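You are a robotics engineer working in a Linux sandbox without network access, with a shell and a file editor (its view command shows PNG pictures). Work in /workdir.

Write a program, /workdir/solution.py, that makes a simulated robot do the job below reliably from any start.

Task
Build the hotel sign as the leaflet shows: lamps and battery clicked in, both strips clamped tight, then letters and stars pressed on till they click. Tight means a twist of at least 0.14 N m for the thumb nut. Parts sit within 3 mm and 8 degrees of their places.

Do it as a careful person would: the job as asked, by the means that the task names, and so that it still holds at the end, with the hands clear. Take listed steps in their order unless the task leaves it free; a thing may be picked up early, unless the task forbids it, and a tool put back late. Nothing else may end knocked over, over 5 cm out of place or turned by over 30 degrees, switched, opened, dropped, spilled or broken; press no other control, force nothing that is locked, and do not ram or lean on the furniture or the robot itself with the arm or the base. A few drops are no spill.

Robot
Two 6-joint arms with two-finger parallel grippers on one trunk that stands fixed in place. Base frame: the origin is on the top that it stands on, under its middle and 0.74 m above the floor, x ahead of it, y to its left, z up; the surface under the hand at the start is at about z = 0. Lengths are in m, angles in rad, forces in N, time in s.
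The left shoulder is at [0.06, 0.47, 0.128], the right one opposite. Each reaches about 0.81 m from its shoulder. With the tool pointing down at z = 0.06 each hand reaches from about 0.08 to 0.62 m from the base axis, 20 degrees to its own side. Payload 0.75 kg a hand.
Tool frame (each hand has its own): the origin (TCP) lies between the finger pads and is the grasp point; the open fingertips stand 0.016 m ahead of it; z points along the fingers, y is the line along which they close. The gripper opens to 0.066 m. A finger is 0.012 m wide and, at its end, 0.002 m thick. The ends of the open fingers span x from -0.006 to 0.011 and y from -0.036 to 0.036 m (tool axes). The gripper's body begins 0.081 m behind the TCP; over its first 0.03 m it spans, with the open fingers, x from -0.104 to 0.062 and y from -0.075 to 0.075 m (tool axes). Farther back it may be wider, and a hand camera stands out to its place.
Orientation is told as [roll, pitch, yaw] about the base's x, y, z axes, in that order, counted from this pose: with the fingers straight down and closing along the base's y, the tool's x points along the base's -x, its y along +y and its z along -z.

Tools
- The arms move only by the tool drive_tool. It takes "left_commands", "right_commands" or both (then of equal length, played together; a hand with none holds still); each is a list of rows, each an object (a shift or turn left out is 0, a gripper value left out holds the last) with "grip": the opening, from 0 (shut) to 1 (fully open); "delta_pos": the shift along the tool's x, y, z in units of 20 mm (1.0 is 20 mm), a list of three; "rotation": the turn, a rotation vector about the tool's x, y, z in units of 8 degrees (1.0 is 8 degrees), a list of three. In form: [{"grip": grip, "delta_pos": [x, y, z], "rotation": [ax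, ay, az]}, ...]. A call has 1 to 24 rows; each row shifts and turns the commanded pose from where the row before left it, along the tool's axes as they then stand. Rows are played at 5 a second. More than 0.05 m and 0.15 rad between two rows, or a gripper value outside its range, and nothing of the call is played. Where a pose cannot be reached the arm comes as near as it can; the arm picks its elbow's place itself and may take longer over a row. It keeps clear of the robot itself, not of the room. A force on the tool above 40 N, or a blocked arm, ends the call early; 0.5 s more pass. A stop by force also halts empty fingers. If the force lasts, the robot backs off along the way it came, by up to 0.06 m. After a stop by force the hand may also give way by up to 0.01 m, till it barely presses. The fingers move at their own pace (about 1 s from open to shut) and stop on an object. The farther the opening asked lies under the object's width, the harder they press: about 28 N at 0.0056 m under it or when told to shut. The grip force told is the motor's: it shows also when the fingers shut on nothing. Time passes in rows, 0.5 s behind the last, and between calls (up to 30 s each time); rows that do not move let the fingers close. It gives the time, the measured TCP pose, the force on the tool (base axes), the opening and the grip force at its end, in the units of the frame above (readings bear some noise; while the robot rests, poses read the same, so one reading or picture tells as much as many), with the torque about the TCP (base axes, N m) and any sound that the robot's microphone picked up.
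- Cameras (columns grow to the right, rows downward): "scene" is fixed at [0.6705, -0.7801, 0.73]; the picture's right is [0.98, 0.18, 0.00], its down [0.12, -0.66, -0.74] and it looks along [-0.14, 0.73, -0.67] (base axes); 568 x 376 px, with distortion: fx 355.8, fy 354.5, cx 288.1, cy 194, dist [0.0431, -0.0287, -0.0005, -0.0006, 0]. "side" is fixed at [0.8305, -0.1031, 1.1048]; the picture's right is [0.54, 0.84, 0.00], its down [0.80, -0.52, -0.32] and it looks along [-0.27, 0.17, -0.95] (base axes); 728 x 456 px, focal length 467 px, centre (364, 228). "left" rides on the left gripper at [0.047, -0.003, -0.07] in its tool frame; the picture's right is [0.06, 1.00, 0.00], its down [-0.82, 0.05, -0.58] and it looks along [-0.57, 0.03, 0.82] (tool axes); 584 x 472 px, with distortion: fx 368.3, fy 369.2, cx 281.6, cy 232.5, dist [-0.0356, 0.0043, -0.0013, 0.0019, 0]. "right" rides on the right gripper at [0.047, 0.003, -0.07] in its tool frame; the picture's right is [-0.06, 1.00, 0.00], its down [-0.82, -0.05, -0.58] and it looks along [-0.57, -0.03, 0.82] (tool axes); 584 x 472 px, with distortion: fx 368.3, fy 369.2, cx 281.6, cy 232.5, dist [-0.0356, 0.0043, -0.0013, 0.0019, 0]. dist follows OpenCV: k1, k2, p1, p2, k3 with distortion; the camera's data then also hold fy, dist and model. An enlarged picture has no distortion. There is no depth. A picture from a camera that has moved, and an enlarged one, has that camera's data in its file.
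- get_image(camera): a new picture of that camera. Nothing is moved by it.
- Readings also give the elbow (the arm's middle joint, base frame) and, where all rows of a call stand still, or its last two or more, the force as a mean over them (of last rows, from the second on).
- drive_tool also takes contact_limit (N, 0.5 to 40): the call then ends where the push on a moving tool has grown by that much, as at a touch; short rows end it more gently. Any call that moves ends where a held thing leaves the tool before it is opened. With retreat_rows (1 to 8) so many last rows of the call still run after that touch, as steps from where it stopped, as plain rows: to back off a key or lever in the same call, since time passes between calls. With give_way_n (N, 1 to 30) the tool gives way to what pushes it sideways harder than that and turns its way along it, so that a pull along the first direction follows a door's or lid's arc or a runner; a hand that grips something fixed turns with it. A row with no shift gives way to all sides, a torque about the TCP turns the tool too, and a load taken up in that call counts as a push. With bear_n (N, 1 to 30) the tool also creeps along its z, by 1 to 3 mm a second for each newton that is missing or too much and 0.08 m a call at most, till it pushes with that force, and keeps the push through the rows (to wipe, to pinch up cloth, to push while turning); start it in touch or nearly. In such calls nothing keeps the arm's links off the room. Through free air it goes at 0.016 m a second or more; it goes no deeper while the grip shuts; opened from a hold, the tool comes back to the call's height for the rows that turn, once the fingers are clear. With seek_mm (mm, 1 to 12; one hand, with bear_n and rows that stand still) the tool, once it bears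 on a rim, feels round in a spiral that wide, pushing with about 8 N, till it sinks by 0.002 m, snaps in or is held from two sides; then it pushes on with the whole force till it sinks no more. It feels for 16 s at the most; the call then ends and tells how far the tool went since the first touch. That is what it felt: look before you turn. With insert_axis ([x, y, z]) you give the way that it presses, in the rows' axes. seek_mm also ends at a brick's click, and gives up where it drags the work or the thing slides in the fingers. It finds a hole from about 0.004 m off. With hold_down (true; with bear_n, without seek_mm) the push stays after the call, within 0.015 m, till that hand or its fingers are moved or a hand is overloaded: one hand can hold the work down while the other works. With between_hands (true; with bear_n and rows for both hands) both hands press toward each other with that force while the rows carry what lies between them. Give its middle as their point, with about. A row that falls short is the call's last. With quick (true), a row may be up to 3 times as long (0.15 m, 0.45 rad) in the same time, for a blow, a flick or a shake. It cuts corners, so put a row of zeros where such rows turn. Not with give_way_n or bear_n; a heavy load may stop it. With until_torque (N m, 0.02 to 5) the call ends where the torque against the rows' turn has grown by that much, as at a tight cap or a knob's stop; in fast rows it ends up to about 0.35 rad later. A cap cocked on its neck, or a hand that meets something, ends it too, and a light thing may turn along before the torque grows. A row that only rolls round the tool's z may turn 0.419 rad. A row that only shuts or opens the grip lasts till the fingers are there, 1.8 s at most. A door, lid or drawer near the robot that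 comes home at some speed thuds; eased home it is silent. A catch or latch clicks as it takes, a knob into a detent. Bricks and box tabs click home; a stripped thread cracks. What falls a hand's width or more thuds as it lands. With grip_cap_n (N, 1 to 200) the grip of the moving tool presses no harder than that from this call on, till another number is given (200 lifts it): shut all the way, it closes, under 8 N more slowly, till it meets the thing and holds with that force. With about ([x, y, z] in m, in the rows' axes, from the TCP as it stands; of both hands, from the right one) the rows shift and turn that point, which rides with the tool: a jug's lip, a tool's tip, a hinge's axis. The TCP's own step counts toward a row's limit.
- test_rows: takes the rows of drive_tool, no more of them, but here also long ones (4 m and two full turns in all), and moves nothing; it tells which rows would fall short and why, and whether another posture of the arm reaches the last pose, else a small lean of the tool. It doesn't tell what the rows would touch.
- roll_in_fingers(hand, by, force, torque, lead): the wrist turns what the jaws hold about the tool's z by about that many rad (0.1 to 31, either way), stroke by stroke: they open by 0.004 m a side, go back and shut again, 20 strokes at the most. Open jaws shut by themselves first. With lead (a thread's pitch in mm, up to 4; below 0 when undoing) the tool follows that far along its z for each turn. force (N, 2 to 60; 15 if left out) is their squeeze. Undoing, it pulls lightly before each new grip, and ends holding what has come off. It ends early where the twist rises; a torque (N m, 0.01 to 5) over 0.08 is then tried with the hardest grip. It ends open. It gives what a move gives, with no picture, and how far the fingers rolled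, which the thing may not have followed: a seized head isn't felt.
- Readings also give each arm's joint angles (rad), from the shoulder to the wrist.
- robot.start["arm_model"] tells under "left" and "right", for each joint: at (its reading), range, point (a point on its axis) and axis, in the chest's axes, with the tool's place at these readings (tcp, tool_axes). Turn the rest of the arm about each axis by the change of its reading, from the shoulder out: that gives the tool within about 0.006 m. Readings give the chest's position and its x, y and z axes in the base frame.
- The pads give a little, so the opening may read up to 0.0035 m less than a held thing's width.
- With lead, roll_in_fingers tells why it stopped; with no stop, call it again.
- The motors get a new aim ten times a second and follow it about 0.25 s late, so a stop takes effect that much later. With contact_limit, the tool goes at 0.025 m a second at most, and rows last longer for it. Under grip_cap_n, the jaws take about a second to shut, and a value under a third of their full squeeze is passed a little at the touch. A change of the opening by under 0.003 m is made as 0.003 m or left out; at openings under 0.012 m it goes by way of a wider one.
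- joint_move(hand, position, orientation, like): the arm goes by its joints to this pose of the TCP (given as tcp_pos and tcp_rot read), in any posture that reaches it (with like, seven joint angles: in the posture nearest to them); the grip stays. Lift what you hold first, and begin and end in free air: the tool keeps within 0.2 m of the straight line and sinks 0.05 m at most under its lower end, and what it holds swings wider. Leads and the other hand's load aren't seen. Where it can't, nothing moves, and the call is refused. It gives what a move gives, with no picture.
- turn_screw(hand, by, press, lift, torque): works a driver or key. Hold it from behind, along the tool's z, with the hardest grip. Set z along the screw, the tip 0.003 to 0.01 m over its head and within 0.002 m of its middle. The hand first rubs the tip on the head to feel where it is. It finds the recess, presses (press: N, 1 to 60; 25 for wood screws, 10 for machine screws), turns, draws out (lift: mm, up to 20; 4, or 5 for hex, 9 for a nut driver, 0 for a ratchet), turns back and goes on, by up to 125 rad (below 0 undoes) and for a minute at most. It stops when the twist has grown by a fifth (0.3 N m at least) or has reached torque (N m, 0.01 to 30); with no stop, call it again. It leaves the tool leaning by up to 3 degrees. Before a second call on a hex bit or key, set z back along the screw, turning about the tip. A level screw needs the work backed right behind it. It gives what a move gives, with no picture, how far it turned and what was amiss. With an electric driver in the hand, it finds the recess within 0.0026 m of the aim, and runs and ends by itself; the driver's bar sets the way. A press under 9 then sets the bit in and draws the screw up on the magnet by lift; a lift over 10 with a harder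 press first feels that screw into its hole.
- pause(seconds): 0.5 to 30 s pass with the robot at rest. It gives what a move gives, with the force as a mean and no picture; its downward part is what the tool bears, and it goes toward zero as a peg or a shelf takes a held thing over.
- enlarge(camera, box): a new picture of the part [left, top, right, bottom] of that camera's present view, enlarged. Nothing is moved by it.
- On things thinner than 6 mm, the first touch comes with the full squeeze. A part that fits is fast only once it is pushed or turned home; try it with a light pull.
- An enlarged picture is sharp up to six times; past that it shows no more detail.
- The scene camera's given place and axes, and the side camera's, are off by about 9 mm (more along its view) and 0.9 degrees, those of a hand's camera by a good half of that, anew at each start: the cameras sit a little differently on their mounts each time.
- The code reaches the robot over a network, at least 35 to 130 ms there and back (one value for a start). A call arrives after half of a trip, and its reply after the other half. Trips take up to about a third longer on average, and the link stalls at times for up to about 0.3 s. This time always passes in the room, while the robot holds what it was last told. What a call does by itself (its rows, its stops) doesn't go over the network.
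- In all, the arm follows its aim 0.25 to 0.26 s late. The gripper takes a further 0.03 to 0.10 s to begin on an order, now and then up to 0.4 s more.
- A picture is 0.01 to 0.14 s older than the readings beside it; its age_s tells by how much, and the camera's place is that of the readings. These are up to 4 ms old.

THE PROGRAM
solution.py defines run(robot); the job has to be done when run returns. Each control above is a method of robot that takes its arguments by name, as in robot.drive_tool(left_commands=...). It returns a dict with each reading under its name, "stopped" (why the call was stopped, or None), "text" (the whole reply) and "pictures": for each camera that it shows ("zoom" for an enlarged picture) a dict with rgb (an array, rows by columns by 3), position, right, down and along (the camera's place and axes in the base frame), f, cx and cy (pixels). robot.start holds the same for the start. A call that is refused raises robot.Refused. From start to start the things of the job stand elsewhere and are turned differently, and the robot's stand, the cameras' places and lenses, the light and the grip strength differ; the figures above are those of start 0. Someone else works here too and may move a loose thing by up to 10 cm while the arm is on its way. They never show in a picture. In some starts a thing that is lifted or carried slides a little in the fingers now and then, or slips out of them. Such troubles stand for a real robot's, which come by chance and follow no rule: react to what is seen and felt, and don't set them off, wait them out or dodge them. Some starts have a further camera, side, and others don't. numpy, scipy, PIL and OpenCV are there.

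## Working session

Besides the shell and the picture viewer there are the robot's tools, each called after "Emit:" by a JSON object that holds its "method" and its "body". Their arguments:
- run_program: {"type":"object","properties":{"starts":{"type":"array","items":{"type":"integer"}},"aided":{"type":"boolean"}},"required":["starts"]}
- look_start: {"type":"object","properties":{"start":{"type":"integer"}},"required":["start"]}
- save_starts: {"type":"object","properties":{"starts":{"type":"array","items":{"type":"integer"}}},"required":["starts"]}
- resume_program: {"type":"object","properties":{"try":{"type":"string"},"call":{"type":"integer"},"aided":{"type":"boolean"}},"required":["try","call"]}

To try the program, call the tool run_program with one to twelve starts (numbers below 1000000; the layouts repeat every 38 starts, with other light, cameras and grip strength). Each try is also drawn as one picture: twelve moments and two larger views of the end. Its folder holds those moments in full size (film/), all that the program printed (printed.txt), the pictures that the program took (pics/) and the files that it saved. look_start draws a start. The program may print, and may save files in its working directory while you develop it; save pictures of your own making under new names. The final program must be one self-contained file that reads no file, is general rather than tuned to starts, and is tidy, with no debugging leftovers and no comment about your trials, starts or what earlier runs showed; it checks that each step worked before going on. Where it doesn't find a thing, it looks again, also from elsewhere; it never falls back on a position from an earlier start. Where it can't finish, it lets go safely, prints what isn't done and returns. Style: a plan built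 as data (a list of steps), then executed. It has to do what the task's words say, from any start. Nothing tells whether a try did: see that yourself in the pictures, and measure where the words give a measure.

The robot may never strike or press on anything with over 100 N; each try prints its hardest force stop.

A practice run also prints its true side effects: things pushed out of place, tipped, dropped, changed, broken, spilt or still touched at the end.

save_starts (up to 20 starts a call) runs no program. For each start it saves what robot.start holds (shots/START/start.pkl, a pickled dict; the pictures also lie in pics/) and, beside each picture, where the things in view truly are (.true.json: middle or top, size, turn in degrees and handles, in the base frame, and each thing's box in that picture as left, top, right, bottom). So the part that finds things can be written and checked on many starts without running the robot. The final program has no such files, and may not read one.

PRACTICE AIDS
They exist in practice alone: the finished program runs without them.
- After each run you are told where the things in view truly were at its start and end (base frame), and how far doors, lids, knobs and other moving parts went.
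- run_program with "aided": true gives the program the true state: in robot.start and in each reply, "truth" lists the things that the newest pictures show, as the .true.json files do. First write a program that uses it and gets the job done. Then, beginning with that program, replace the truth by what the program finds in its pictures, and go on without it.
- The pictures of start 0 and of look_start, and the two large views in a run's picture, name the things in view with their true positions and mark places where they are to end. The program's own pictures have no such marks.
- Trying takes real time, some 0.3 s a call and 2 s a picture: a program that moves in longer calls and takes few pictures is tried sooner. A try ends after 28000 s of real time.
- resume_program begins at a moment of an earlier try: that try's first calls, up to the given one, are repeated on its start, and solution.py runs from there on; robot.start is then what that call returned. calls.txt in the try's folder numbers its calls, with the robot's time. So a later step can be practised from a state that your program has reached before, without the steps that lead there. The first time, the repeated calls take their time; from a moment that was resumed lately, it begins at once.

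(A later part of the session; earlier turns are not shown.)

```bash
cd /workdir && cat src/f_world.py src/g_scout.py
```

```text
# ---------------------------------------------------------------- what stands where

AREA = (0.10, 0.80, -0.72, 0.68)
COUNT = {"case": 1, "leaflet": 1, "board": 2, "star strip": 1, "letter strip": 1, "bar": 2,
         "battery": 1, "nut": 2, "lamp": 4, **dict.fromkeys("HOTEL", 1), "star": 3}
SYMMETRY = {"board": 2, "bar": 2, "battery": 2, "lamp": 2, "H": 2, "O": 2, "star": 5, "nut": 6}
LOOKALIKES = {"case": ((0, math.pi),), "star strip": ((0, math.pi), (0.06, 0), (-0.06, 0))}
FURNITURE = ("case", "leaflet", "board")
MARGINS = (1, 2, 4, 7, 11, 14)
LEVEL = spread((3, 3, 1.5), (0.7, 0.7, 4))
TILTED = spread((2, 2, 3), (12, 12, 4))
TOPPLED = 50 * DEG


def leaning(x, y, yaw):
    """The frame of the leaflet with the middle of its lower edge at x, y."""
    return flat(x, y, 3 * MM, yaw) @ frame(rz(TURN / 4) @ rx(60 * DEG))


def level(T, z=None):
    return flat(*T[:2, 3], T[2, 3] if z is None else z, yaw_of(T))


class Thing:
    def __init__(self, kind, pose):
        self.kind, self.pose, self.origin, self.shape, self.misses = kind, pose, pose, HANDLED[kind], 0

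    @property
    def middle(self):
        return apply(self.pose, UP * self.shape.top / 2)

    def hull(self, view):
        return cv2.convexHull(view.pixels(self.shape.point, self.pose).astype(np.float32))


class Relief:
    """The height of everything on the table, on a grid of 1 mm, widened by each of the margins."""

    STEP = 0.25 * MM

    def __init__(self, things):
        self.corner = np.array(AREA[::2])
        size = np.round((np.array(AREA[1::2]) - self.corner) / MM).astype(int)
        height = np.zeros(size[::-1], np.float32)
        for thing in things:
            T, shape = thing.pose, thing.shape
            if tilt_of(T) < 5 * DEG:
                M = np.c_[T[:2, :2] * shape.CELL, T[:2, :2] @ shape.corner + T[:2, 3] - self.corner] / MM
                layer = cv2.warpAffine(shape.height, M, tuple(size), flags=cv2.INTER_NEAREST, borderValue=-1)
                np.maximum(height, layer + np.float32(T[2, 3]), out=height)
            elif thing.kind != "leaflet":
                P = apply(T, shape.point)
                hull = cv2.convexHull(np.round((P[:, :2] - self.corner) / MM).astype(np.int32))
                np.maximum(height, cv2.fillConvexPoly(np.zeros_like(height), hull, P[:, 2].max()), out=height)
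        height = cv2.convertScaleAbs(height, alpha=1 / self.STEP)
        self.maps = np.array([height] + [cv2.dilate(height, disc(r)) for r in MARGINS])
        self.leaflets = [inv(t.pose) for t in things if t.kind == "leaflet"]

    def height(self, P, margin=-1):
        j, i = np.moveaxis(np.round((P[..., :2] - self.corner) / MM).astype(int), -1, 0)
        return self.STEP * self.maps[margin + 1, i.clip(0, self.maps.shape[1] - 1), j.clip(0, self.maps.shape[2] - 1)]

    def from_leaflet(self, P):
        gap = np.full(P.shape[:-1], np.inf)
        for T in self.leaflets:
            local = apply(T, P)
            gap = np.minimum(gap, np.linalg.norm(local - local.clip((-0.21, 0, -0.01), (0.21, 0.297, 0)), axis=-1))
        return gap

    def gaps(self, hand, T, opening):
        """How far the gripper stays above the table's things, with three margins, and how far
        gripper and arm stay from the leaflet."""
        points, finger, margin = GRIPPER
        P = apply(T, points) + finger * (T[:, :3, 1] * np.reshape(opening, (-1, 1)) / 2)[:, None]
        bottom = P[..., 2] - np.take(MARGINS, margin) * 0.4 * MM
        over = [(bottom - self.height(P, np.minimum(margin + k, 5))).min(-1) for k in range(3)]
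        middles, radii = hand.spheres(hand.ik(T))
        beside = np.minimum(self.from_leaflet(P).min(-1) - 5 * MM, (self.from_leaflet(middles) - radii).min(-1))
        return over, beside

    def cost(self, hand, T, opening, wary=6 * MM):
        """How awkward each of these poses of the tool is; infinite where it can't be taken."""
        shape = T.shape[:-2]
        T, opening = T.reshape(-1, 4, 4), np.broadcast_to(opening, shape).ravel()
        cost = hand.strain(T)
        reached = np.flatnonzero(np.isfinite(cost))
        for part in (reached[i:i + 300] for i in range(0, len(reached), 300)):
            over, beside = self.gaps(hand, T[part], opening[part])
            extra = 0.5 * (over[1] < -MM) + 0.3 * (over[2] < -MM) + 40 * np.maximum(wary + 0.015 - beside, 0)
            cost[part] += np.where((over[0] < -MM) | (beside < wary), np.inf, extra)
        return cost.reshape(shape)


class World:
    def __init__(self):
        self.things, self.built, self.reliefs = [], [], {}

    def of(self, kind):
        return [t for t in self.things if t.kind == kind]

    def build(self, built):
        """Note which parts are on the case, each with its seat."""
        self.built, shape = built, case_shape()
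        for kind, seat in built:
            shape.add(SHAPES[kind], seat)
            for x, y, radius in PINS.get(kind, ()):
                shape.solid(ring(x, y + seat[1, 3] / MM, radius), RIM + STRIP + 7)
        self.of("case")[0].shape = shape.done()

    def mark_tray(self):
        """The board that the strips lie on has rails."""
        for board in self.of("board"):
            for strip in self.of("star strip"):
                x, y, _ = apply(inv(board.pose), strip.pose[:3, 3])
                if abs(x) < 0.15 and abs(y) < 0.125 and board.shape is not TRAY:
                    board.shape, board.pose = TRAY, board.pose @ flat(0, 0, 0, math.pi * (y > 0))

    def relief(self, *without):
        things = [t for t in self.things if t not in without]
        key = tuple((t.shape, t.pose.round(3).tobytes()) for t in things)
        relief = self.reliefs.pop(key, None) or Relief(things)
        self.reliefs = dict(list(self.reliefs.items())[-3:] + [(key, relief)])
        return relief

    def ground(self):
        return self.relief(*(t for t in self.things if t.kind not in FURNITURE))

    def floor(self, kind, T):
        """The height at which a thing of this kind comes to lie at T."""
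        if kind in FURNITURE:
            return 0.0
        P = apply(T, SHAPES[kind].point)
        return float(np.percentile(self.ground().height(P if kind in RAILED else (P + 3 * T[:3, 3]) / 4), 97))

    def settle(self, view, kind, T, cov):
        """Fit a loose thing that is near T as one that lies level, or else tilted or on its side."""
        shape = SHAPES[kind]
        if kind == "leaflet":
            return view.track(shape, T, cov + spread(2, 1))
        pivot, eye = flat(0, 0, -shape.top), view.camera[:3, 3]
        ray = apply(T, UP * shape.top / 2) + UP * shape.top / 2 - eye
        rest = level(T)
        for _ in range(2):
            z = self.floor(kind, rest)
            rest = flat(*(eye + ray * (z + shape.top - eye[2]) / ray[2])[:2], z, yaw_of(T))
        fit = view.track(shape, rest, cov + carry(LEVEL, pivot), 2)
        tilted = tilt_of(T) > 5 * DEG
        if kind in FURNITURE + RAILED[:2] or not 0.25 * (not tilted) <= fit.support < 0.9:
            return fit
        others = []
        if tilt_of(T) > TOPPLED:
            others.append(view.track(shape, T, carry(cov + LEVEL, inv(level(T)) @ T), 3))
        else:
            if tilted or fit.support < 0.7 or self.uneven(kind, fit.pose):
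                others += [view.track(shape, S, cov + carry(TILTED, pivot), 3) for S in [fit.pose] + [T] * tilted]
            for k in (-1, 1) * (kind in ("lamp", "battery")):
                roll = frame(rx(k * TURN / 4), (0, k * shape.top / 2, shape.high[1]))
                others.append(view.track(shape, level(fit.pose, z) @ roll, carry(cov + LEVEL + spread(2, 0), roll), 3))
        others = [f for f in others if f.evidence > 1.15 * fit.evidence and tilt_of(f.pose) > 5 * DEG and f.pose[2, 3] > -5 * MM]
        return max(others, key=lambda f: f.support + 0.04 * f.pose[:3, 2] @ T[:3, 2], default=fit)

    def uneven(self, kind, T):
        """Whether there is an edge or another thing here that a thing could be propped on."""
        size = norm(SHAPES[kind].high)
        others = (t for t in self.things if t.kind not in FURNITURE)
        beside = any(0.012 < norm(t.pose[:2, 3] - T[:2, 3]) < size + min(norm(t.shape.high), 0.03) for t in others)
        return beside or np.ptp(self.ground().height(apply(T, SHAPES[kind].point * 1.4))) > 2 * MM

    def guesses(self, view, kind, shape=None):
        """Places in a picture where a thing of this kind may be, each with a score."""
        shape, fold = shape or SHAPES[kind], SYMMETRY.get(kind, 1)
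        if kind == "leaflet":
            plans = (Plan(view, leaning(x, 0, a * DEG), (-0.6, 0.6, -0.15, 0.4), 4 * MM)
                     for x, a in zip(*every((0.26, 0.29, 0.32, 0.35, 0.38), (-14, 0, 14))))
            found = [g for plan in plans for g in plan.search(shape, 0, np.arange(-9, 10, 3) * DEG, 1, 100)]
            return [(s, leaning(*(T[:3, 3] - T[:3, 1] * (T[2, 3] - 3 * MM) / T[2, 1])[:2], yaw_of(T) - TURN / 4))
                    for s, T in sorted(found, key=lambda g: -g[0])[:3]]
        radius = norm(shape.high - shape.low) / 2
        cell = 1.5 * MM if radius < 0.1 else 4 * MM
        z, height = {"case": (14 * MM, 14 * MM), "board": (6 * MM, 6 * MM)}.get(kind, (19 * MM, shape.top))
        if (z, cell) not in view.plans:
            view.plans[z, cell] = Plan(view, flat(0, 0, z), AREA, cell)
        count = math.ceil(TURN / fold * radius / (2.5 * cell))
        return view.plans[z, cell].search(shape, height, np.arange(count) * TURN / fold / count, 8,
                                          50 if radius < 0.1 else 110)

    def find(self, views, wanted, doubt=spread(0, 0), anywhere=False):
        """Look in these pictures for so many more things of each kind, and note them."""
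        guesses = []
        for view in views:
            guesses += [(score, kind, view, T) for kind in wanted if wanted[kind] > 0 for score, T in self.guesses(view, kind)
                        if score > 0.3 and not self.taken(view, kind, T, anywhere)]
            view.plans.clear()
        fits, tried = [], dict.fromkeys(wanted, 0)
        for score, kind, view, T in sorted(guesses, key=lambda g: -g[0]):
            if tried[kind] < 4 + 3 * wanted[kind]:
                tried[kind] += 1
                fit = self.settle(view, kind, T, doubt)
                for x, yaw in LOOKALIKES.get(kind, ()):
                    other = self.settle(view, kind, fit.pose @ flat(x, 0, 0, yaw), doubt)
                    fit = other if other.support > fit.support and other.evidence > 0.7 * fit.evidence else fit
                whole = fit.share > 0.3 if kind in FURNITURE else fit.share > 0.6 and fit.pose[2, 3] > -8 * MM
                if fit.support > 0.6 and whole:
                    fits.append((fit.support * min(fit.share, 1) ** 0.35 * fit.evidence ** 0.15, kind, view, fit))
        wanted, found = dict(wanted), []
        for _, kind, view, fit in sorted(fits, key=lambda f: -f[0]):
            if wanted[kind] > 0 and not self.taken(view, kind, fit.pose, anywhere):
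                wanted[kind] -= 1
                found.append(Thing(kind, fit.pose))
                self.things.append(found[-1])
                found[-1].fit = fit
        return found

    def check(self, view):
        """Correct the loose things that a picture shows, and forget those that it should show but doesn't."""
        for thing in [t for t in self.things if t.kind not in ("case", "leaflet")]:
            if view.usable(view.pixels(thing.shape.point, thing.pose)).mean() > (0.4 if thing.kind == "board" else 0.8):
                fit = self.settle(view, thing.kind, thing.pose, spread(2, 2))
                if fit.support > 0.55:
                    thing.pose = fit.pose
                else:
                    self.things.remove(thing)

    def lookalikes(self, kind):
        """Places on the case at which a thing of this kind seems to lie: one that is built in, or its print."""
        printed = {"star strip": [("star", x) for x in STAR_X], "letter strip": LETTER_X.items()}
        return [seat for like, seat in self.built if like == kind] + [
            seat @ flat(x * MM, 0, STRIP * MM - SHAPES[kind].top)
            for base, seat in self.built for like, x in printed.get(base, ()) if like == kind]

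    def taken(self, view, kind, T, anywhere):
        """Whether something known already shows where this thing would be."""
        uv = tuple(view.pixels(UP * SHAPES[kind].top, T))
        if kind in ("case", "leaflet"):
            return False
        if kind == "board":
            return any(norm(t.pose[:3, 3] - T[:3, 3]) < 0.25 for t in self.things if t.kind in ("board", "case"))
        others = [t for t in self.things if t.kind != "board" and not (anywhere and t.kind == "case")]
        others += [Thing(kind, case.pose @ seat) for case in self.of("case") for seat in self.lookalikes(kind)]
        return any(cv2.pointPolygonTest(t.hull(view), uv, True) > -4 for t in others)


# ---------------------------------------------------------------- getting about and looking round

class Trouble(Exception):
    """Something did not go as it should; the step may be tried again."""


class OutOfReach(Trouble):
    """The case has to stand elsewhere for this step."""


CLEAR = 0.075
LOOKOUTS = ((0.52, 0.30, 0.42), (0.60, 0.18, 0.30), (0.60, 0.40, 0.30), (0.40, 0.38, 0.30), (0.40, 0.14, 0.30))


class Scout:
    """Moves the hands through free air and keeps the picture of the world up to date."""

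    def __init__(self, robot):
        self.robot, self.world = robot, World()
        self.hands = self.left, self.right = Hand(robot, "left"), Hand(robot, "right")
        self.calibration = Calibration(self.hands)
        self.expected = dict(COUNT)

    @property
    def case(self):
        return self.world.of("case")[0]

    def missing(self, *kinds):
        return {kind: self.expected[kind] - len(self.world.of(kind)) for kind in kinds or self.expected}

    # moving

    def headroom(self, hand, path):
        """The least room that a hand and its load have along a path of joint angles."""
        relief = self.world.relief(hand.load)
        q = np.vstack([np.linspace(a, b, 4 + int(14 * np.abs(b - a).max())) for a, b in zip(path, path[1:])])
        T = hand.fk(q + hand.error)
        over, beside = relief.gaps(hand, T, hand.width)
        room = np.minimum(over[2] - 0.012, beside - 0.006)
        if hand.load:
            P = apply(T @ hand.hold, hand.load.shape.point[::7])
            room = np.minimum(room, np.minimum(P[..., 2] - relief.height(P, 5), relief.from_leaflet(P)).min(-1) - 0.012)
        return room.min() - min(room[0], room[-1], 0)

    def travel(self, hand, T):
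        """Take a hand to T by its joints, raising the arm on the way as far as is needed."""
        for other in self.hands:
            if other is not hand:
                self.park(other)
        self.swing(hand, T)

    def swing(self, hand, T):
        self.rise(hand)
        start, goal, paths = hand.q, hand.joints_for(T), []
        for lift in (0, 0.08, 0.16, 0.3, 0.5):
            up = np.array([0, -lift, 0, 0, 0, 0])
            paths += [[start, goal]] if not lift else [[start, goal + up, goal], [start, start + up, goal],
                                                        [start, start + up, goal + up, goal]]
        for q in max(paths, key=lambda path: min(self.headroom(hand, path), -1e-4))[1:]:
            q, hand.parked = np.clip(q, LOW, HIGH), False
            if hand.jump(q + hand.lag.mean(0))["stopped"] and norm(hand.q - q) > 0.1:
                raise Trouble("the arm was stopped on its way")

    def rise(self, hand, height=CLEAR):
        start, way = hand.pose, height - hand.tip[2]
        if way > 0.008:
            hand.glide(above(start, min(way, 0.03)), above(start, way))

    def park(self, hand):
        if not hand.parked:
            self.swing(hand, tool_at((0.37, 0.45 * hand.side, 0.22), hand.side * -0.3))
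            hand.parked = True

    # looking

    def viewpoint(self, hand, point, distance, slant=0.0, heading=None):
        """A pose from which the hand's camera has this point in its view."""
        yaw, lean, far = every(np.arange(24) * 15 * DEG, np.arange(-15, 41, 5) * DEG, (1, 1.2, 1.5))
        T = tool_at((0, 0, 0), yaw, lean)
        camera = T @ hand.mount
        ray = camera[:, :3, :3] @ unit(np.array([0, -0.1, 1]))
        T = shifted(T, np.asarray(point) - (distance * far)[:, None] * ray - camera[:, :3, 3])
        cost = 3 * np.abs(np.arccos(-ray[:, 2]) - slant) + 4 * (far - 1) + 0.2 * np.abs(hand.ik(T) - hand.q).max(1)
        cost += 0.4 * self.world.relief().cost(hand, T, OPEN, 0.025)
        cost += np.where(apply(T, TIP[None])[:, 0, 2] < CLEAR, np.inf, 0)
        if heading is not None:
            cost += 2 * np.abs(wrap(yaw - heading))
        return T[cost.argmin()] if np.isfinite(cost.min()) else None

    def peek(self, hand, point, distance, slant=0.0, heading=None):
        """Go and take a picture of a point; a list with that picture, or an empty one."""
        T = self.viewpoint(hand, point, distance, slant, heading)
        if T is None:
            return []
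        self.travel(hand, T)
        hand.spread()
        return [hand.look()]

    def see_case(self, hand, view, doubt=spread((3, 3, 0.5), (0.3, 0.3, 1)), moved=1.5, anew=True):
        """Find the case in a picture, anew if it isn't where it was, and learn from it. It may have
        been moved by about so many mm."""
        case = self.case
        unsure = self.calibration.unsure(hand, case.pose)
        fit = view.track(case.shape, case.pose, doubt + unsure)
        if anew and fit.support < 0.62:
            starts = [case.pose] + [T for _, T in self.world.guesses(view, case.kind, case.shape)[:3]]
            starts += [T @ flat(0, 0, 0, math.pi) for T in starts[1:]]
            wide = spread((8, 8, 1), (0.3, 0.3, 3)) + unsure
            other = max((view.track(case.shape, level(T, 0), wide) for T in starts), key=lambda f: f.support * f.share ** 0.3)
            fit = other if other.support > max(fit.support + 0.08, 0.6) else fit
        if fit.support < (0.5 if anew else 0.38):
            return None
        seen = self.calibration.learn(hand, view, fit, moved)
        case.pose = level(seen, 0)
        return seen

    def calibrate(self, hand):
        heading = math.atan2(*(self.case.pose[:3, 3] - hand.shoulder)[1::-1])
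        seen = 0
        for distance, slant, turn in ((0.25, 30, 0.9), (0.22, 45, 0), (0.25, 30, -0.9), (0.3, 15, 1.6), (0.3, 15, -1.6)):
            if seen < 3:
                for view in self.peek(hand, self.case.pose[:3, 3], distance, slant * DEG, heading + turn * hand.side):
                    seen += self.see_case(hand, view, moved=0) is not None
        if seen < 2:
            raise Trouble(f"the {hand.name} hand's camera can't make out the case")

    def find_case(self):
        for hand in (self.right, self.left):
            for y in (-0.04, -0.16, 0.08):
                for view in self.peek(hand, (0.52, y, 0), 0.36, 20 * DEG):
                    if self.world.find([view], {"case": 1}, spread((5, 5, 8), (4, 4, 0))):
                        return self.see_case(hand, view, spread(8, 3))
        raise Trouble("the case is nowhere to be seen")

    def find_leaflet(self, hand):
        """The arms pass close over the leaflet's corners, so its place has to be known well."""
        world = self.world
        rough = world.of("leaflet")
        middle = np.mean([apply(t.pose, (0, 0.06, 0)) for t in rough], 0)
        for shift in (0, 0.12, -0.12):
            views = self.peek(hand, middle + (0, shift, 0), 0.36, 15 * DEG)
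            if world.find(views, {"leaflet": 1}, spread((10, 4, 4), 1.5)):
                world.things = [t for t in world.things if t not in rough]
                return

    def find_all(self, views, anywhere=False):
        world = self.world
        world.find(views, self.missing("board"), spread((3, 3, 1), 1))
        world.find(views, self.missing(*RAILED[:2]), spread((3, 3, 8), 0), anywhere)
        world.mark_tray()
        world.find(views, {kind: n for kind, n in self.missing().items() if kind not in FURNITURE}, anywhere=anywhere)

    def nearer(self, point):
        return min(self.hands, key=lambda hand: norm(point - hand.shoulder))

    def hunt(self, kind, near, tries):
        """Look for a missing thing from ever more places, beginning with those near a point."""
        places = [np.r_[near[:2], 0]] + list(stack(*every((0.3, 0.42, 0.54, 0.66), np.arange(-0.54, 0.55, 0.12)), 0))
        for k, place in enumerate(sorted(places, key=lambda p: norm(p - places[0]))[:tries]):
            if self.missing(kind)[kind] > 0:
                self.find_all(self.peek(self.nearer(place), place, 0.25, 15 * DEG * (k % 2)), anywhere=tries > 12)

    def home(self, kind):
        """The middle of the board on which a kind is handed out."""
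        tray = kind in RAILED + ("battery", "nut")
        boards = [t.pose[:3, 3] for t in self.world.of("board") if (t.shape is TRAY) == tray]
        return boards[0] if boards else self.case.pose[:3, 3]

    def survey(self):
        world = self.world
        if not world.find([View(self.robot.start["pictures"]["scene"])], {"leaflet": 1}, spread((12, 8, 8), 2)):
            world.things += [Thing("leaflet", leaning(x, y, 0)) for x in (0.29, 0.35) for y in (-0.17, 0.17)]
        self.find_case()
        views = []
        for hand in (self.right, self.left):
            self.calibrate(hand)
            if hand is self.right:
                self.find_leaflet(hand)
            views += [view for x, y, distance in LOOKOUTS for view in self.peek(hand, (x, y * hand.side, 0), distance)]
        self.find_all(views)
        for kind in self.expected:
            if kind not in FURNITURE:
                self.hunt(kind, self.home(kind), 10)
```

```bash
cd /workdir && cat src/e_hand.py src/j_run.py exp/dbg.py
```

```text
# ---------------------------------------------------------------- arms

OPEN = 66 * MM
JOINTS = [0, 1, 3, 4, 5, 6]
LOW = np.array([-3.0, -1.0, 0.16, -3.0, 0.25, -3.0])
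HIGH = np.array([3.0, 1.39, 2.5, 3.0, 2.17, 3.0])
STIFFNESS, FRICTION = np.array([80.0, 230, 400, 25, 100, 8]), 8.0
CREEP = np.array([[0, 0, -4.7, 0, 0.5, 0], [0, 0, 6.1, 2.2, 3.5, 2.8], [0, 0, -1.3, -1.0, -0.9, -1.2]]) * 0.001
SLACK = np.array([[-2, -45, -10, -2, -4, -3], [2, -6, 2, 2, 4, 3]]) * 0.001


def tool_at(tip, yaw, lean=0.0):
    """The tool's frame with the fingertips at tip; a lean above 0 swings the camera overhead."""
    R = rz(yaw) @ DOWN @ ry(lean)
    return frame(R, np.asarray(tip, float) - R @ TIP)


def above(T, height):
    """The tool drawn back from T: straight up at first, then along its fingers."""
    return shifted(T, UP * height - max(height - 0.03, 0) * T[..., :3, 2] * (1, 1, 0))


def gripper_points():
    """Points on the shut gripper, the finger that each rides on, and the margin that it stands for."""
    rows = []
    for z in (15.5, 11, 6, 0, -7, -15, -25, -38, -52, -66):
        back = 15.5 - z
        for x in np.linspace(-1.1 - 0.34 * back, 9.2 + 0.2 * back, 3):
            rows += [(x, k * (2.2 + 0.39 * back), z, k, (back > 12) + 2 * (back > 35)) for k in (-1, 1)]
    rows += [(x, 0, 15.5, k, 0) for x in (-1.1, 9.2) for k in (-1, 1)]
    rows += [(x, y, -81, 0, 4) for x in np.linspace(-104, 62, 8) for y in np.linspace(-75, 75, 7)]
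    rows += [(x, y, -58, 0, 3) for x in (40, 52, 64) for y in (-22, -8, 8, 22)]
    rows = np.array(rows)
    return rows[:, :3] * MM, rows[:, 3:4], rows[:, 4].astype(int)


GRIPPER = gripper_points()


class Hand:
    """An arm. q is what its joints read, aim what they were told, and error what has to be
    added to q to give the tool's true pose; lag is how far they stay behind going down and up."""

    def __init__(self, robot, name):
        self.robot, self.name = robot, name
        model, picture = robot.start["arm_model"][name], robot.start["pictures"][name]
        point, chest = np.array(model["point"]), UP * robot.start["chest position"][2]
        self.shoulder = point[1] + chest
        self.links = norm(point[3] - point[1]), norm(point[5] - point[3]), norm(model["tcp"] - point[5])
        q = self.ik(frame(np.array(model["tool_axes"]).T, model["tcp"] + chest))
        self.zero = q - np.array(model["at"])[JOINTS] * self.signs(q, model)
        self.sign = self.signs(q, model)
        self.heard = ""
        self.read(robot.start)
        self.aim, self.way, self.synced = self.q.copy(), np.zeros(6), False
        self.lag = SLACK.copy()
        self.error, self.side = np.zeros(6), np.sign(self.shoulder[1])
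        self.load, self.hold, self.held, self.support, self.parked = None, None, 0.0, 0.0, False
        self.mount = self.find_mount(picture)

    def signs(self, q, model):
        axes = self.jacobian(q)[3:].T @ self.fk(q)[:3, :3].T
        return np.sign((axes * np.array(model["axis"])[JOINTS]).sum(1))

    def find_mount(self, picture):
        """The camera's true place on the gripper, from where the fingers show in its picture."""
        told = inv(self.tcp) @ View.told(picture)
        view = View(picture, told)
        view.rgb = 16 * np.sqrt(np.maximum(view.rgb, 0))
        fit = view.track(finger_shape(self.width / MM), np.eye(4), carry(spread(6, 0.35), inv(told)))
        return inv(fit.pose) @ told

    def read(self, reply):
        name = self.name
        self.reply = reply
        turn = Rotation.from_euler("xyz", reply[name + "_tcp_rot"]).as_matrix()
        self.tcp = frame(turn @ DOWN, reply[name + "_tcp_pos"])
        self.q = self.zero + self.sign * np.array(reply[name + "_joint angles"])[JOINTS]
        self.width = reply[name + "_width"]
        self.force = np.array(reply.get(name + "_mean force", reply[name + "_force"]))
        self.torque = reply[name + "_moment"][2]
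        self.heard += reply.get("heard", "")

    # kinematics

    def ik(self, T):
        a, b, c = self.links
        x, y, z = np.moveaxis(T[..., :3, 3] - c * T[..., :3, 2] - self.shoulder, -1, 0)
        waist, out = np.arctan2(y, x), np.hypot(x, y)
        elbow = np.arccos(np.clip((out ** 2 + z ** 2 - a * a - b * b) / (2 * a * b), -1, 1))
        shoulder = np.arctan2(out, z) - np.arctan2(b * np.sin(elbow), a + b * np.cos(elbow))
        M = ry(-shoulder - elbow) @ rz(-waist) @ T[..., :3, :3]
        return stack(waist, shoulder, elbow, np.arctan2(M[..., 1, 2], M[..., 0, 2]),
                     np.arccos(np.clip(M[..., 2, 2], -1, 1)), np.arctan2(M[..., 2, 1], -M[..., 2, 0]))

    def fk(self, q):
        a, b, c = self.links
        q = np.moveaxis(q, -1, 0)
        upper = rz(q[0]) @ ry(q[1])
        fore = upper @ ry(q[2])
        R = fore @ rz(q[3]) @ ry(q[4]) @ rz(q[5])
        return frame(R, self.shoulder + a * upper[..., 2] + b * fore[..., 2] + c * R[..., 2])

    def spheres(self, q):
        """Middles and radii of spheres that enclose the arm's links."""
        upper = rz(q[..., 0]) @ ry(q[..., 1])
        elbow = self.shoulder + self.links[0] * upper[..., 2]
        knee = self.shoulder + 0.3 * (upper @ ry(-math.atan2(0.06, 0.3)))[..., 2]
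        wrist = elbow + self.links[1] * (upper @ ry(q[..., 2]))[..., 2]
        tool = self.fk(q)
        chain = ((self.shoulder, knee, np.linspace(0.4, 1, 11), 0.034), (knee, elbow, (0.5, 1), 0.05),
                 (elbow, wrist, (0.08, 0.16), 0.045), (elbow, wrist, np.linspace(0.25, 1, 10), 0.036),
                 (wrist, tool[..., :3, 3], (0.15, 0.3, 0.45), 0.04))
        middles = [a + t * (b - a) for a, b, steps, _ in chain for t in steps]
        return np.stack(middles, -2), np.array([r for _, _, steps, r in chain for _ in steps])

    def jacobian(self, q):
        T = self.fk(q)
        return np.array([offset(T, moved) / 1e-5 for moved in self.fk(q + 1e-5 * np.eye(6))]).T

    def joints_for(self, T):
        return np.clip(self.ik(T) - self.error, LOW, HIGH)

    def strain(self, T):
        """How badly a pose suits the arm: 0 at ease, about 1 nearly stretched, infinite out of reach."""
        exact = self.ik(T)
        q = exact - self.error
        room = np.minimum(np.minimum(q - LOW, HIGH - q).min(-1), exact[..., 2] - 0.15)
        cost = np.maximum(0.9 - exact[..., 2], 0) ** 2 * 3 + np.maximum(0.12 - room, 0) * 8
        return np.where(room > 0, cost, np.inf)

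    @property
    def pose(self):
        return self.fk(self.q + self.error)

    @property
    def tip(self):
        return apply(self.pose, TIP)

    # moving

    def jump(self, q):
        """Go by the joints; this also sets anew what they were told."""
        T = self.fk(q)
        reading = np.zeros(7)
        reading[JOINTS] = (q - self.zero) * self.sign
        turn = Rotation.from_matrix(T[:3, :3] @ DOWN).as_euler("xyz")
        try:
            self.read(self.robot.joint_move(hand=self.name, position=T[:3, 3].tolist(),
                                            orientation=turn.tolist(), like=reading.tolist()))
        except self.robot.Refused:
            return self.play([q])
        self.aim, self.way, self.synced = q.copy(), np.sign(q - self.aim), not self.reply["stopped"]
        return self.reply

    def play(self, aims, grip=None, **options):
        """Send the joints through these aims, in as many rows as that takes."""
        rows, last = [], self.aim
        for aim in aims:
            most = 0.4 if np.array_equal(aim[:5], last[:5]) else 0.13
            for count in range(1, 200):
                poses = self.fk(np.linspace(last, aim, count + 1))
                steps = np.array(list(map(offset, poses, poses[1:])))
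                if (np.linalg.norm(steps.reshape(-1, 2, 3), axis=2) < (0.04, most)).all() \
                        and np.abs(aim - last).max() < 0.4 * count:
                    break
            for step in steps:
                step = (step / np.repeat([0.02, 8 * DEG], 3)).round(6).tolist()
                rows.append({"delta_pos": step[:3], "rotation": step[3:]})
                if grip is not None:
                    rows[-1]["grip"] = float(np.clip(grip / OPEN, 0, 1))
            self.way = np.where(np.abs(aim - last) > 0.0005, np.sign(aim - last), self.way)
            last = aim
        self.aim = np.array(last)
        for i in range(0, len(rows), 24):
            self.read(self.robot.drive_tool(**{self.name + "_commands": rows[i:i + 24]}, **options))
            if self.reply["stopped"]:
                self.aim, self.synced = self.q + self.lag.mean(0), False
                break
        return self.reply

    def glide(self, *poses, step=0.03, grip=None, **options):
        """Move the tool along straight lines through these poses, making up for the joints' friction."""
        before, path = self.q, [self.q]
        for start, end in zip((self.pose,) + poses, poses):
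            d = offset(start, end)
            count = math.ceil(max(norm(d[:3]) / step, norm(d[3:]) / 0.1) - 1e-6)
            path += [self.joints_for(start @ nudge(d * (i + 1) / count)) for i in range(count)]
        aims, lag = [], self.aim - self.q
        for a, b in zip(path, path[1:]):
            lag = np.where(np.abs(b - a) * len(path) < 0.001, lag, np.where(b > a, self.lag[1], self.lag[0]))
            aims.append(b + lag)
        reply = self.play(aims, grip, **options)
        moved = self.q[1] - before[1]
        if self.synced and not options and abs(moved) > 0.003 and moved * (path[-1] - path[-2])[1] > 0:
            way = int(moved > 0)
            self.lag[way, 1] += 0.5 * np.clip(self.aim[1] - self.q[1] - self.lag[way, 1], -0.008, 0.008)
        return reply

    def levers(self, point):
        """How each joint shifts a point that rides with the tool, and turns the tool (base axes)."""
        J, T = self.jacobian(self.q + self.error), self.pose
        turn = T[:3, :3] @ J[3:]
        return np.vstack([T[:3, :3] @ J[:3] - skew(point - T[:3, 3]) @ turn, turn])

    def inch(self, point, shift, turn=0.0):
        """Shift a point that rides with the tool and turn the tool about the upright, by the wrist and,
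        for height, the elbow: waist and shoulder stick too much for small steps, so they are left at rest."""
        ways = [0, 1, 2, 5] if abs(shift[2]) > 2 * MM else [0, 1, 5]
        step, lag = np.zeros(6), self.aim - self.q
        step[-len(ways):] = np.linalg.solve(self.levers(point)[ways, -len(ways):], np.r_[shift, 0, 0, turn][ways])
        lag = np.where(np.abs(step) > 0.001, CREEP[0] + CREEP[1] * np.sign(step) + CREEP[2] * self.way + 0.37 * lag, lag)
        aim = self.q + step + np.r_[self.lag.mean(0)[:2], lag[2:]]
        return self.play([aim, aim])

    def bear(self, point, force, turn):
        """Tell the joints what it takes to meet this force at a point that rides with the tool, and to turn
        the tool about that point. A part of the force goes into the big joints' friction and spares the wrist."""
        J, share = self.levers(point), np.repeat([1, max(1 - FRICTION / norm(force), 0)], 3)
        aim = self.q + self.lag.mean(0) + np.linalg.solve(J, np.r_[0, 0, 0, turn]) - J[:3].T @ force * share / STIFFNESS
        count = math.ceil(norm(offset(self.fk(self.aim), self.fk(aim))[:3]) / 0.01)
        return self.play(list(np.linspace(self.aim, aim, count + 1)[1:]) + [aim] * 3)

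    def roll(self, angle, point, **options):
        """Turn the last joint to this angle; the wrist keeps this point of the tool in its place."""
        aims = np.tile(self.aim, (2 + int(abs(angle - self.aim[5]) / 0.125), 1))
        aims[:, 5] = np.linspace(self.aim[5], angle, len(aims))
        swing = apply(self.fk(aims), [point])[:, 0] - apply(self.fk(self.aim), point)
        aims[:, 3:5] -= np.linalg.solve(self.levers(apply(self.pose, point))[:2, 3:5], swing.T[:2]).T
        return self.play(list(aims[1:]) + [aims[-1]] * 2, **options)

    def grip(self, opening, **options):
        return self.play([self.aim], opening, **options)

    def spread(self):
        if self.width < OPEN - 4 * MM:
            self.grip(OPEN)

    def look(self):
        reply = self.robot.get_image(camera=self.name)
        self.heard += reply.get("heard", "")
        view = View(reply["pictures"][self.name], self.pose @ self.mount)
        front, back, heel, ridge = np.array(FINGER) + (0, self.width / MM / 2, 0)
        outline = np.array([ridge + (ridge - front) * 0.6, front, back, heel + (heel - back) * 0.5])
        for k in (-1, 1):
            uv, side = view.pixels(outline * (MM, k * MM, MM), self.pose), view.c[0] + k * 2000
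            cv2.fillPoly(view.free, [np.round(np.vstack([uv, (side, 2000), (side, uv[0, 1])])).astype(np.int32)], 0)
        view.free = cv2.erode(view.free, np.ones((5, 5)))
        return view


class Calibration:
    """Learns the errors of both arms' joints from their views of the case, which lies level."""

    def __init__(self, hands):
        self.state, self.doubt, self.known = np.zeros(15), np.zeros((15, 15)), False
        self.part = {hand: slice(6 * i, 6 * i + 6) for i, hand in enumerate(hands)}
        self.last = {hand: hand.q for hand in hands}
        for hand, own in self.part.items():
            hand.error = self.state[own]
            J = hand.jacobian(hand.ik(tool_at((0.42, 0.55 * hand.shoulder[1], 0.05), 0)))[:3]
            self.doubt[own, own] = np.linalg.inv(np.eye(6) / (3 * DEG) ** 2 + J.T @ J / (6 * MM) ** 2)

    def learn(self, hand, view, fit, moved):
        """Take in one fit of the case, set the view's camera right and return the case's pose."""
        seen, own = inv(view.camera) @ fit.pose, self.part[hand]
        self.doubt[own, own] += np.eye(6) * (0.0008 + 0.004 * norm(hand.q - self.last[hand])) ** 2
        self.doubt[12:, 12:] += np.diag(moved * np.array([MM, MM, DEG / 3])) ** 2
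        self.last[hand], noise = hand.q, 6 * fit.cov + spread(0.3, 0.15)

        def miss(x):
            return offset(hand.fk(hand.q + x[own]) @ hand.mount @ seen, flat(x[12], x[13], 0, x[14]))

        for fresh in (not self.known, True):
            start, doubt = self.state.copy(), self.doubt.copy()
            if fresh:
                start[12:], doubt[12:], doubt[:, 12:] = np.r_[fit.pose[:2, 3], yaw_of(fit.pose)], 0, 0
                doubt[12:, 12:] = np.diag([0.1, 0.1, 1.0]) ** 2
            x = start
            for _ in range(3):
                r = miss(x)
                H = np.array([(miss(x + 1e-5 * e) - r) / 1e-5 for e in np.eye(15)]).T
                r = r + H @ (start - x)
                S = np.linalg.inv(H @ doubt @ H.T + noise)
                x = start - doubt @ H.T @ S @ r
            if r @ S @ r < 25:
                self.state[:], self.doubt, self.known = x, doubt - doubt @ H.T @ S @ H @ doubt, True
                break
        view.camera = hand.pose @ hand.mount
        return view.camera @ seen

    def unsure(self, hand, T):
        """Covariance of the pose T of a thing at rest as this hand's camera will find it."""
        J, own = hand.jacobian(hand.q + hand.error), self.part[hand]
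        return carry(J @ self.doubt[own, own] @ J.T, inv(hand.pose) @ T)


# ---------------------------------------------------------------- the plan

Step = namedtuple("Step", "title skill arguments")


def make_plan():
    def places(kind, z, *xys):
        return [(kind, flat(x * MM, y * MM, z * MM)) for x, y in xys]

    lamps, battery = places("lamp", FLOOR, *LAMP_PLACES), places("battery", FLOOR, BATTERY_PLACE)
    strips = places("letter strip", RIM, (0, -ROW)) + places("star strip", RIM, (0, ROW))
    bars = places("bar", RIM + STRIP, (-END, 0), (END, 0))
    nuts = places("nut", RIM + STRIP + BAR, (-END, 0), (END, 0))
    letters = [job for letter, x in LETTER_X.items() for job in places(letter, RIM + STRIP, (x, -ROW))]
    stars = places("star", RIM + STRIP, *((x, ROW) for x in STAR_X))
    return [
        Step("look round", Builder.look_round, ()),
        Step("set the case within reach", Builder.bring, (lamps, battery + strips + bars + nuts, letters + stars)),
        *(Step("click in a lamp", Builder.click, job) for job in lamps),
        Step("set the case within reach", Builder.bring, (battery + strips + bars + nuts, letters + stars)),
        *(Step("click in the battery", Builder.click, job) for job in battery),
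        *(Step(f"lay on the {job[0]}", Builder.lay, job) for job in strips),
        *(Step("lay on a clamp bar", Builder.lay, job) for job in bars),
        *(step for job in nuts for step in (Step("put on a thumb nut", Builder.lay, job),
                                            Step("tighten that nut", Builder.tighten, job))),
        Step("set the case within reach", Builder.bring, (letters + stars,)),
        *(Step(f"press on the {job[0]}", Builder.click, job) for job in letters + stars),
        Step("take the hands away", Builder.clear, ()),
    ]


def perform(builder, step, tries=10):
    """Do a step, with a fresh look and a new try after each trouble; tells whether it got done."""
    trouble, shunned = None, []
    for _ in range(tries):
        try:
            if trouble:
                builder.recover()
            if isinstance(trouble, OutOfReach):
                shunned.append(builder.case.pose)
                builder.bring([step.arguments] * 3, shunned=shunned)
            step.skill(builder, *step.arguments)
            return True
        except (Trouble, builder.robot.Refused) as error:
            trouble = error
            print(f"{step.title}: {error}")
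    return False


def run(robot):
    builder, plan = Builder(robot), make_plan()
    for k, step in enumerate(plan):
        if not perform(builder, step):
            print("Not done:", "; ".join(s.title for s in plan[k:-1]))
            perform(builder, Step("let go", Builder.recover, ()), 2)
            perform(builder, plan[-1], 2)
            return
    print("The sign is built.")


import time, pickle, resource
_LOG=open('log.txt','w',buffering=1)
np.set_printoptions(precision=1,suppress=True,linewidth=220)
def log(*a): print(*a,file=_LOG)
def six(d): return np.r_[d[:3]/MM,d[3:]/DEG]
def p4(T): return np.r_[T[:3,3]/MM,yaw_of(T)/DEG,tilt_of(T)/DEG]
def ints(a): return np.round(a).astype(int)
def lean_of(T): return round(math.acos(np.clip(-T[2,2],-1,1))/DEG*(1 if T[2,0]>=0 else -1))
_CALLS=[0]; _DEPTH=[0]
def _note(s,tag,r,q0):
    n=s.name
    extra=[(k,v) for k,v in r.items() if not k.startswith(('left','right','chest','time','text','stopped','pictures','truth','stops so'))]
    log('    ',n[0],tag,'#%d'%_CALLS[0],'t',r['time'],'tip',s.tip*1000,'dq',ints((s.q-q0)*1000),'lag',ints((s.aim-s.q)*1000),'F',s.force,'Mz',r[n+'_moment'][2],'w %.1f'%(s.width*1000),r[n+'_gripper_force'],r['stopped'] or '',extra or '')
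def _wrap(name):
    f=getattr(Hand,name)
    def g(s,*a,**k):
        q0=s.q; _DEPTH[0]+=1
        try: r=f(s,*a,**k)
        finally: _DEPTH[0]-=1
        if not _DEPTH[0]: _note(s,name,s.reply,q0)
        return r
    setattr(Hand,name,g)
for _n in ('jump','play','glide','inch','bear','roll','grip'): _wrap(_n)
_N=[0]; _LAST=[]
def shot(v,items,tag,keep=False):
    im=np.clip(v.rgb,0,255).astype(np.uint8)[:,:,::-1].copy()
    free=v.free; v.free=getattr(v,'free0',free)
    _N[0]+=1
    pickle.dump(dict(png=cv2.imencode('.png',im)[1],f=v.f,c=v.c,free=cv2.imencode('.png',v.free)[1],camera=v.camera,poses=[T for _,T in items],built=_B[0].world.built if _B else []),open(f'v{_N[0]:03d}_{tag}.pkl','wb'))
    for shape,T in items:
        _,uv,n,col,w,J=v.edges(shape,T)
        if not len(uv): continue
        gap,clear=v.match(uv,n,col,2)
        for p,g,c in zip(uv,gap,clear):
            x,y=p.round().astype(int)
            cv2.rectangle(im,(x,y),(x,y),(0,255,0) if abs(g)<1 and c>0.4 else (255,0,255),-1)
    v.free=free
    cv2.imwrite(f'v{_N[0]:03d}_{tag}.jpg',im,[1,90]); return 'v%03d'%_N[0]
def dump(sc,name='world.pkl'):
    pickle.dump(dict(things=[(t.kind,t.pose,t.shape is TRAY) for t in sc.world.things],state=sc.calibration.state),open(name,'wb'))
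def after(cls,name):
    def deco(h):
        f=getattr(cls,name)
        def g(s,*a,**k):
            try: r=f(s,*a,**k)
            except Trouble as e:
                if not hasattr(e,'seen'):
                    e.seen=1; log('!!! TROUBLE in',name,e,shot(_LAST[0],[(t.shape,t.pose) for t in _B[0].world.things],'trouble') if _LAST else '')
                raise
            h(s,r,*a,**k); return r
        setattr(cls,name,g)
    return deco
_B=[]; _FIT=[]
@after(Hand,'look')
def _(s,v): _LAST[:]=[v]; v.free0=v.free.copy()
@after(View,'track')
def _(s,f,*a,**k): _FIT[:]=[f]
@after(World,'settle')
def _(s,f,*a,**k): _FIT[:]=[f]
@after(World,'find')
def _(s,out,views,wanted,*a,**k):
    if any(n>0 for n in wanted.values()): log('  find',{k:n for k,n in wanted.items() if n>0},' | '.join('%s %.2f/%.2f %s'%(o.kind,o.fit.support,o.fit.share,ints(p4(o.pose))) for o in out))
@after(Scout,'find_all')
def _(s,r,views,**k): log('  shots',*[shot(v,[(t.shape,t.pose) for t in s.world.things],'survey') for v in views])
_CS=['']
@after(Scout,'see_case')
def _(s,T,h,v,*a,**k):
    _CS[0]='case %.2f %s'%(_FIT[0].support,None if T is None else p4(T))
    if T is None or not h.load and k.get('anew',True): log('  ',_CS[0],'err',h.error/DEG,shot(v,[(s.case.shape,s.case.pose if T is None else T)],'case'))
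@after(Scout,'survey')
def _(s,r): dump(s)
@after(Planner,'route')
def _(s,r,thing,seat): log('  route',thing.kind,ints(p4(thing.pose)),r[0] and (r[0].name,'lean',lean_of(r[1]),'open',round(r[2]*1000),'tip',ints(apply(inv(thing.pose)@r[1],TIP)*1000).tolist(),'elbow %.2f'%r[0].ik(r[1])[2]))
@after(Planner,'onward')
def _(s,r,hand,thing,holds,*a):
    if len(holds)==1: log('  onward %.1f'%r[0],r[2] is not None and (ints(p4(r[2])).tolist(),'SEAT' if r[3] is not None else 'REST','lean',lean_of(r[2]@holds[0]),'elbow %.2f'%hand.ik(r[2]@holds[0])[2]),'tip',apply(holds[0],TIP)*1000,'firm',firmness(thing.kind,holds))
@after(Planner,'case_drag')
def _(s,r,*a): log('  DRAG',ints(p4(s.case.pose)),r and ('->',ints(p4(r[3][-1])).tolist(),r[0].name,ints(apply(r[1],TIP)*1000).tolist(),'lean',lean_of(r[1]),len(r[3])))
@after(Builder,'see_thing')
def _(s,r,hand,thing): log('  thing %.2f'%_FIT[0].support,p4(thing.pose),'change',six(r),shot(_LAST[0],[(thing.shape,thing.pose)],'thing'))
@after(Builder,'see_load')
def _(s,v,hand,doubt=None):
    if doubt is not None: log('  load %.2f'%hand.support,'K',hand.hold[:3,3]*1000,shot(v,[(hand.load.shape,hand.load.pose)],'load'))
@after(Builder,'sight')
def _(s,T,hand,seat,anew=False):
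    P=hand.pose@hand.hold
    log('  sight %.2f rel'%hand.support,six(offset(T,P)),'K',hand.hold[:3,3]*1000,_CS[0],shot(_LAST[0],[(hand.load.shape,P),(s.case.shape,T@inv(seat))],'sight'))
@after(Builder,'see_nut')
def _(s,r,hand,*a): log('  nut height %.1f'%(r[1]*1000),'miss',(r[0]-apply(hand.pose,SPINDLE))*1000,_CS[0],shot(_LAST[0],[(s.case.shape,s.case.pose)],'nut'))
@after(Builder,'keep')
def _(s,r,thing,seat): log('  KEPT',thing.kind,p4(seat),shot(_LAST[0],[(s.case.shape,s.case.pose)],'kept'))
@after(Builder,'see_laid')
def _(s,T,hand,thing,*a): log('  laid rel',six(offset(T,thing.pose)),_CS[0],shot(_LAST[0],[(thing.shape,thing.pose)],'laid'))
for _n in ('thumb','pick','put','fetch','enter','click','lay','tighten','bring','drag','recover'): after(Builder,_n)(lambda *a,**k:None)
class _Counted:
    def __init__(s,r): s.r=r; s.start=r.start; s.Refused=r.Refused
    def __getattr__(s,n):
        f=getattr(s.r,n)
        def g(*a,**k):
            try: out=f(*a,**k)
            except s.Refused as e: log('!!! REFUSED',n,e); raise
            _CALLS[0]+=1; return out
        return g
def _save(b,k):
    r=b.robot; rel=b.world.reliefs; b.world.reliefs={}; b.robot=None
    for h in b.hands: h.robot=None
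    st=dict(things=[(t.kind,t.pose,t.shape is TRAY,t.misses) for t in b.world.things],built=b.world.built,expected=b.expected,cal=(b.calibration.state,b.calibration.doubt,[b.calibration.last[h] for h in b.hands]),
        hands=[{k:v for k,v in h.__dict__.items() if k not in('reply','error')} for h in b.hands],step=k,calls=_CALLS[0])
    pickle.dump(st,open(f'step{k:02d}.pkl','wb')); b.robot=r; b.world.reliefs=rel
    for h in b.hands: h.robot=r
def _restore(robot,f):
    st=pickle.load(open(f,'rb')); b=Builder.__new__(Builder); b.robot=robot; b.world=World(); b.scene=np.zeros(3); b.expected=st['expected']
    for k,T,tr,m in st['things']:
        t=Thing(k,T); t.misses=m; b.world.things.append(t)
        if tr: t.shape=TRAY
    b.world.build(st['built']); hs=[]
    for d in st['hands']:
        h=Hand.__new__(Hand); h.__dict__.update(d); h.robot=robot; h.reply=dict(stopped=None); hs.append(h)
    b.hands=b.left,b.right=tuple(hs); c=b.calibration=Calibration(b.hands); c.state[:]=st['cal'][0]; c.doubt=st['cal'][1]; c.known=True; c.last=dict(zip(hs,st['cal'][2]))
    b.ease={h:Ease(h,b.world.of('leaflet')) for h in b.hands}
    _CALLS[0]=st['calls']; return b,st['step']
RESUME=None; STOP=99; TRIES=8
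def run(robot):
    robot=_Counted(robot); plan=make_plan()
    b,k0=_restore(robot,RESUME) if RESUME else (Builder(robot),0)
    _B[:]=[b]
    for k,step in list(enumerate(plan))[k0:STOP]:
        if k: _save(b,k)
        log('STEP',k,step.title,'call',_CALLS[0],'t',max(h.reply.get('time',0) for h in b.hands),'cpu %.0f MB %.0f'%(time.process_time(),resource.getrusage(resource.RUSAGE_SELF).ru_maxrss/1024))
        if not perform(b,step,TRIES): print('FAILED at',k,step.title); log('FAILED'); return
    log('DONE'); print('DONE')
```

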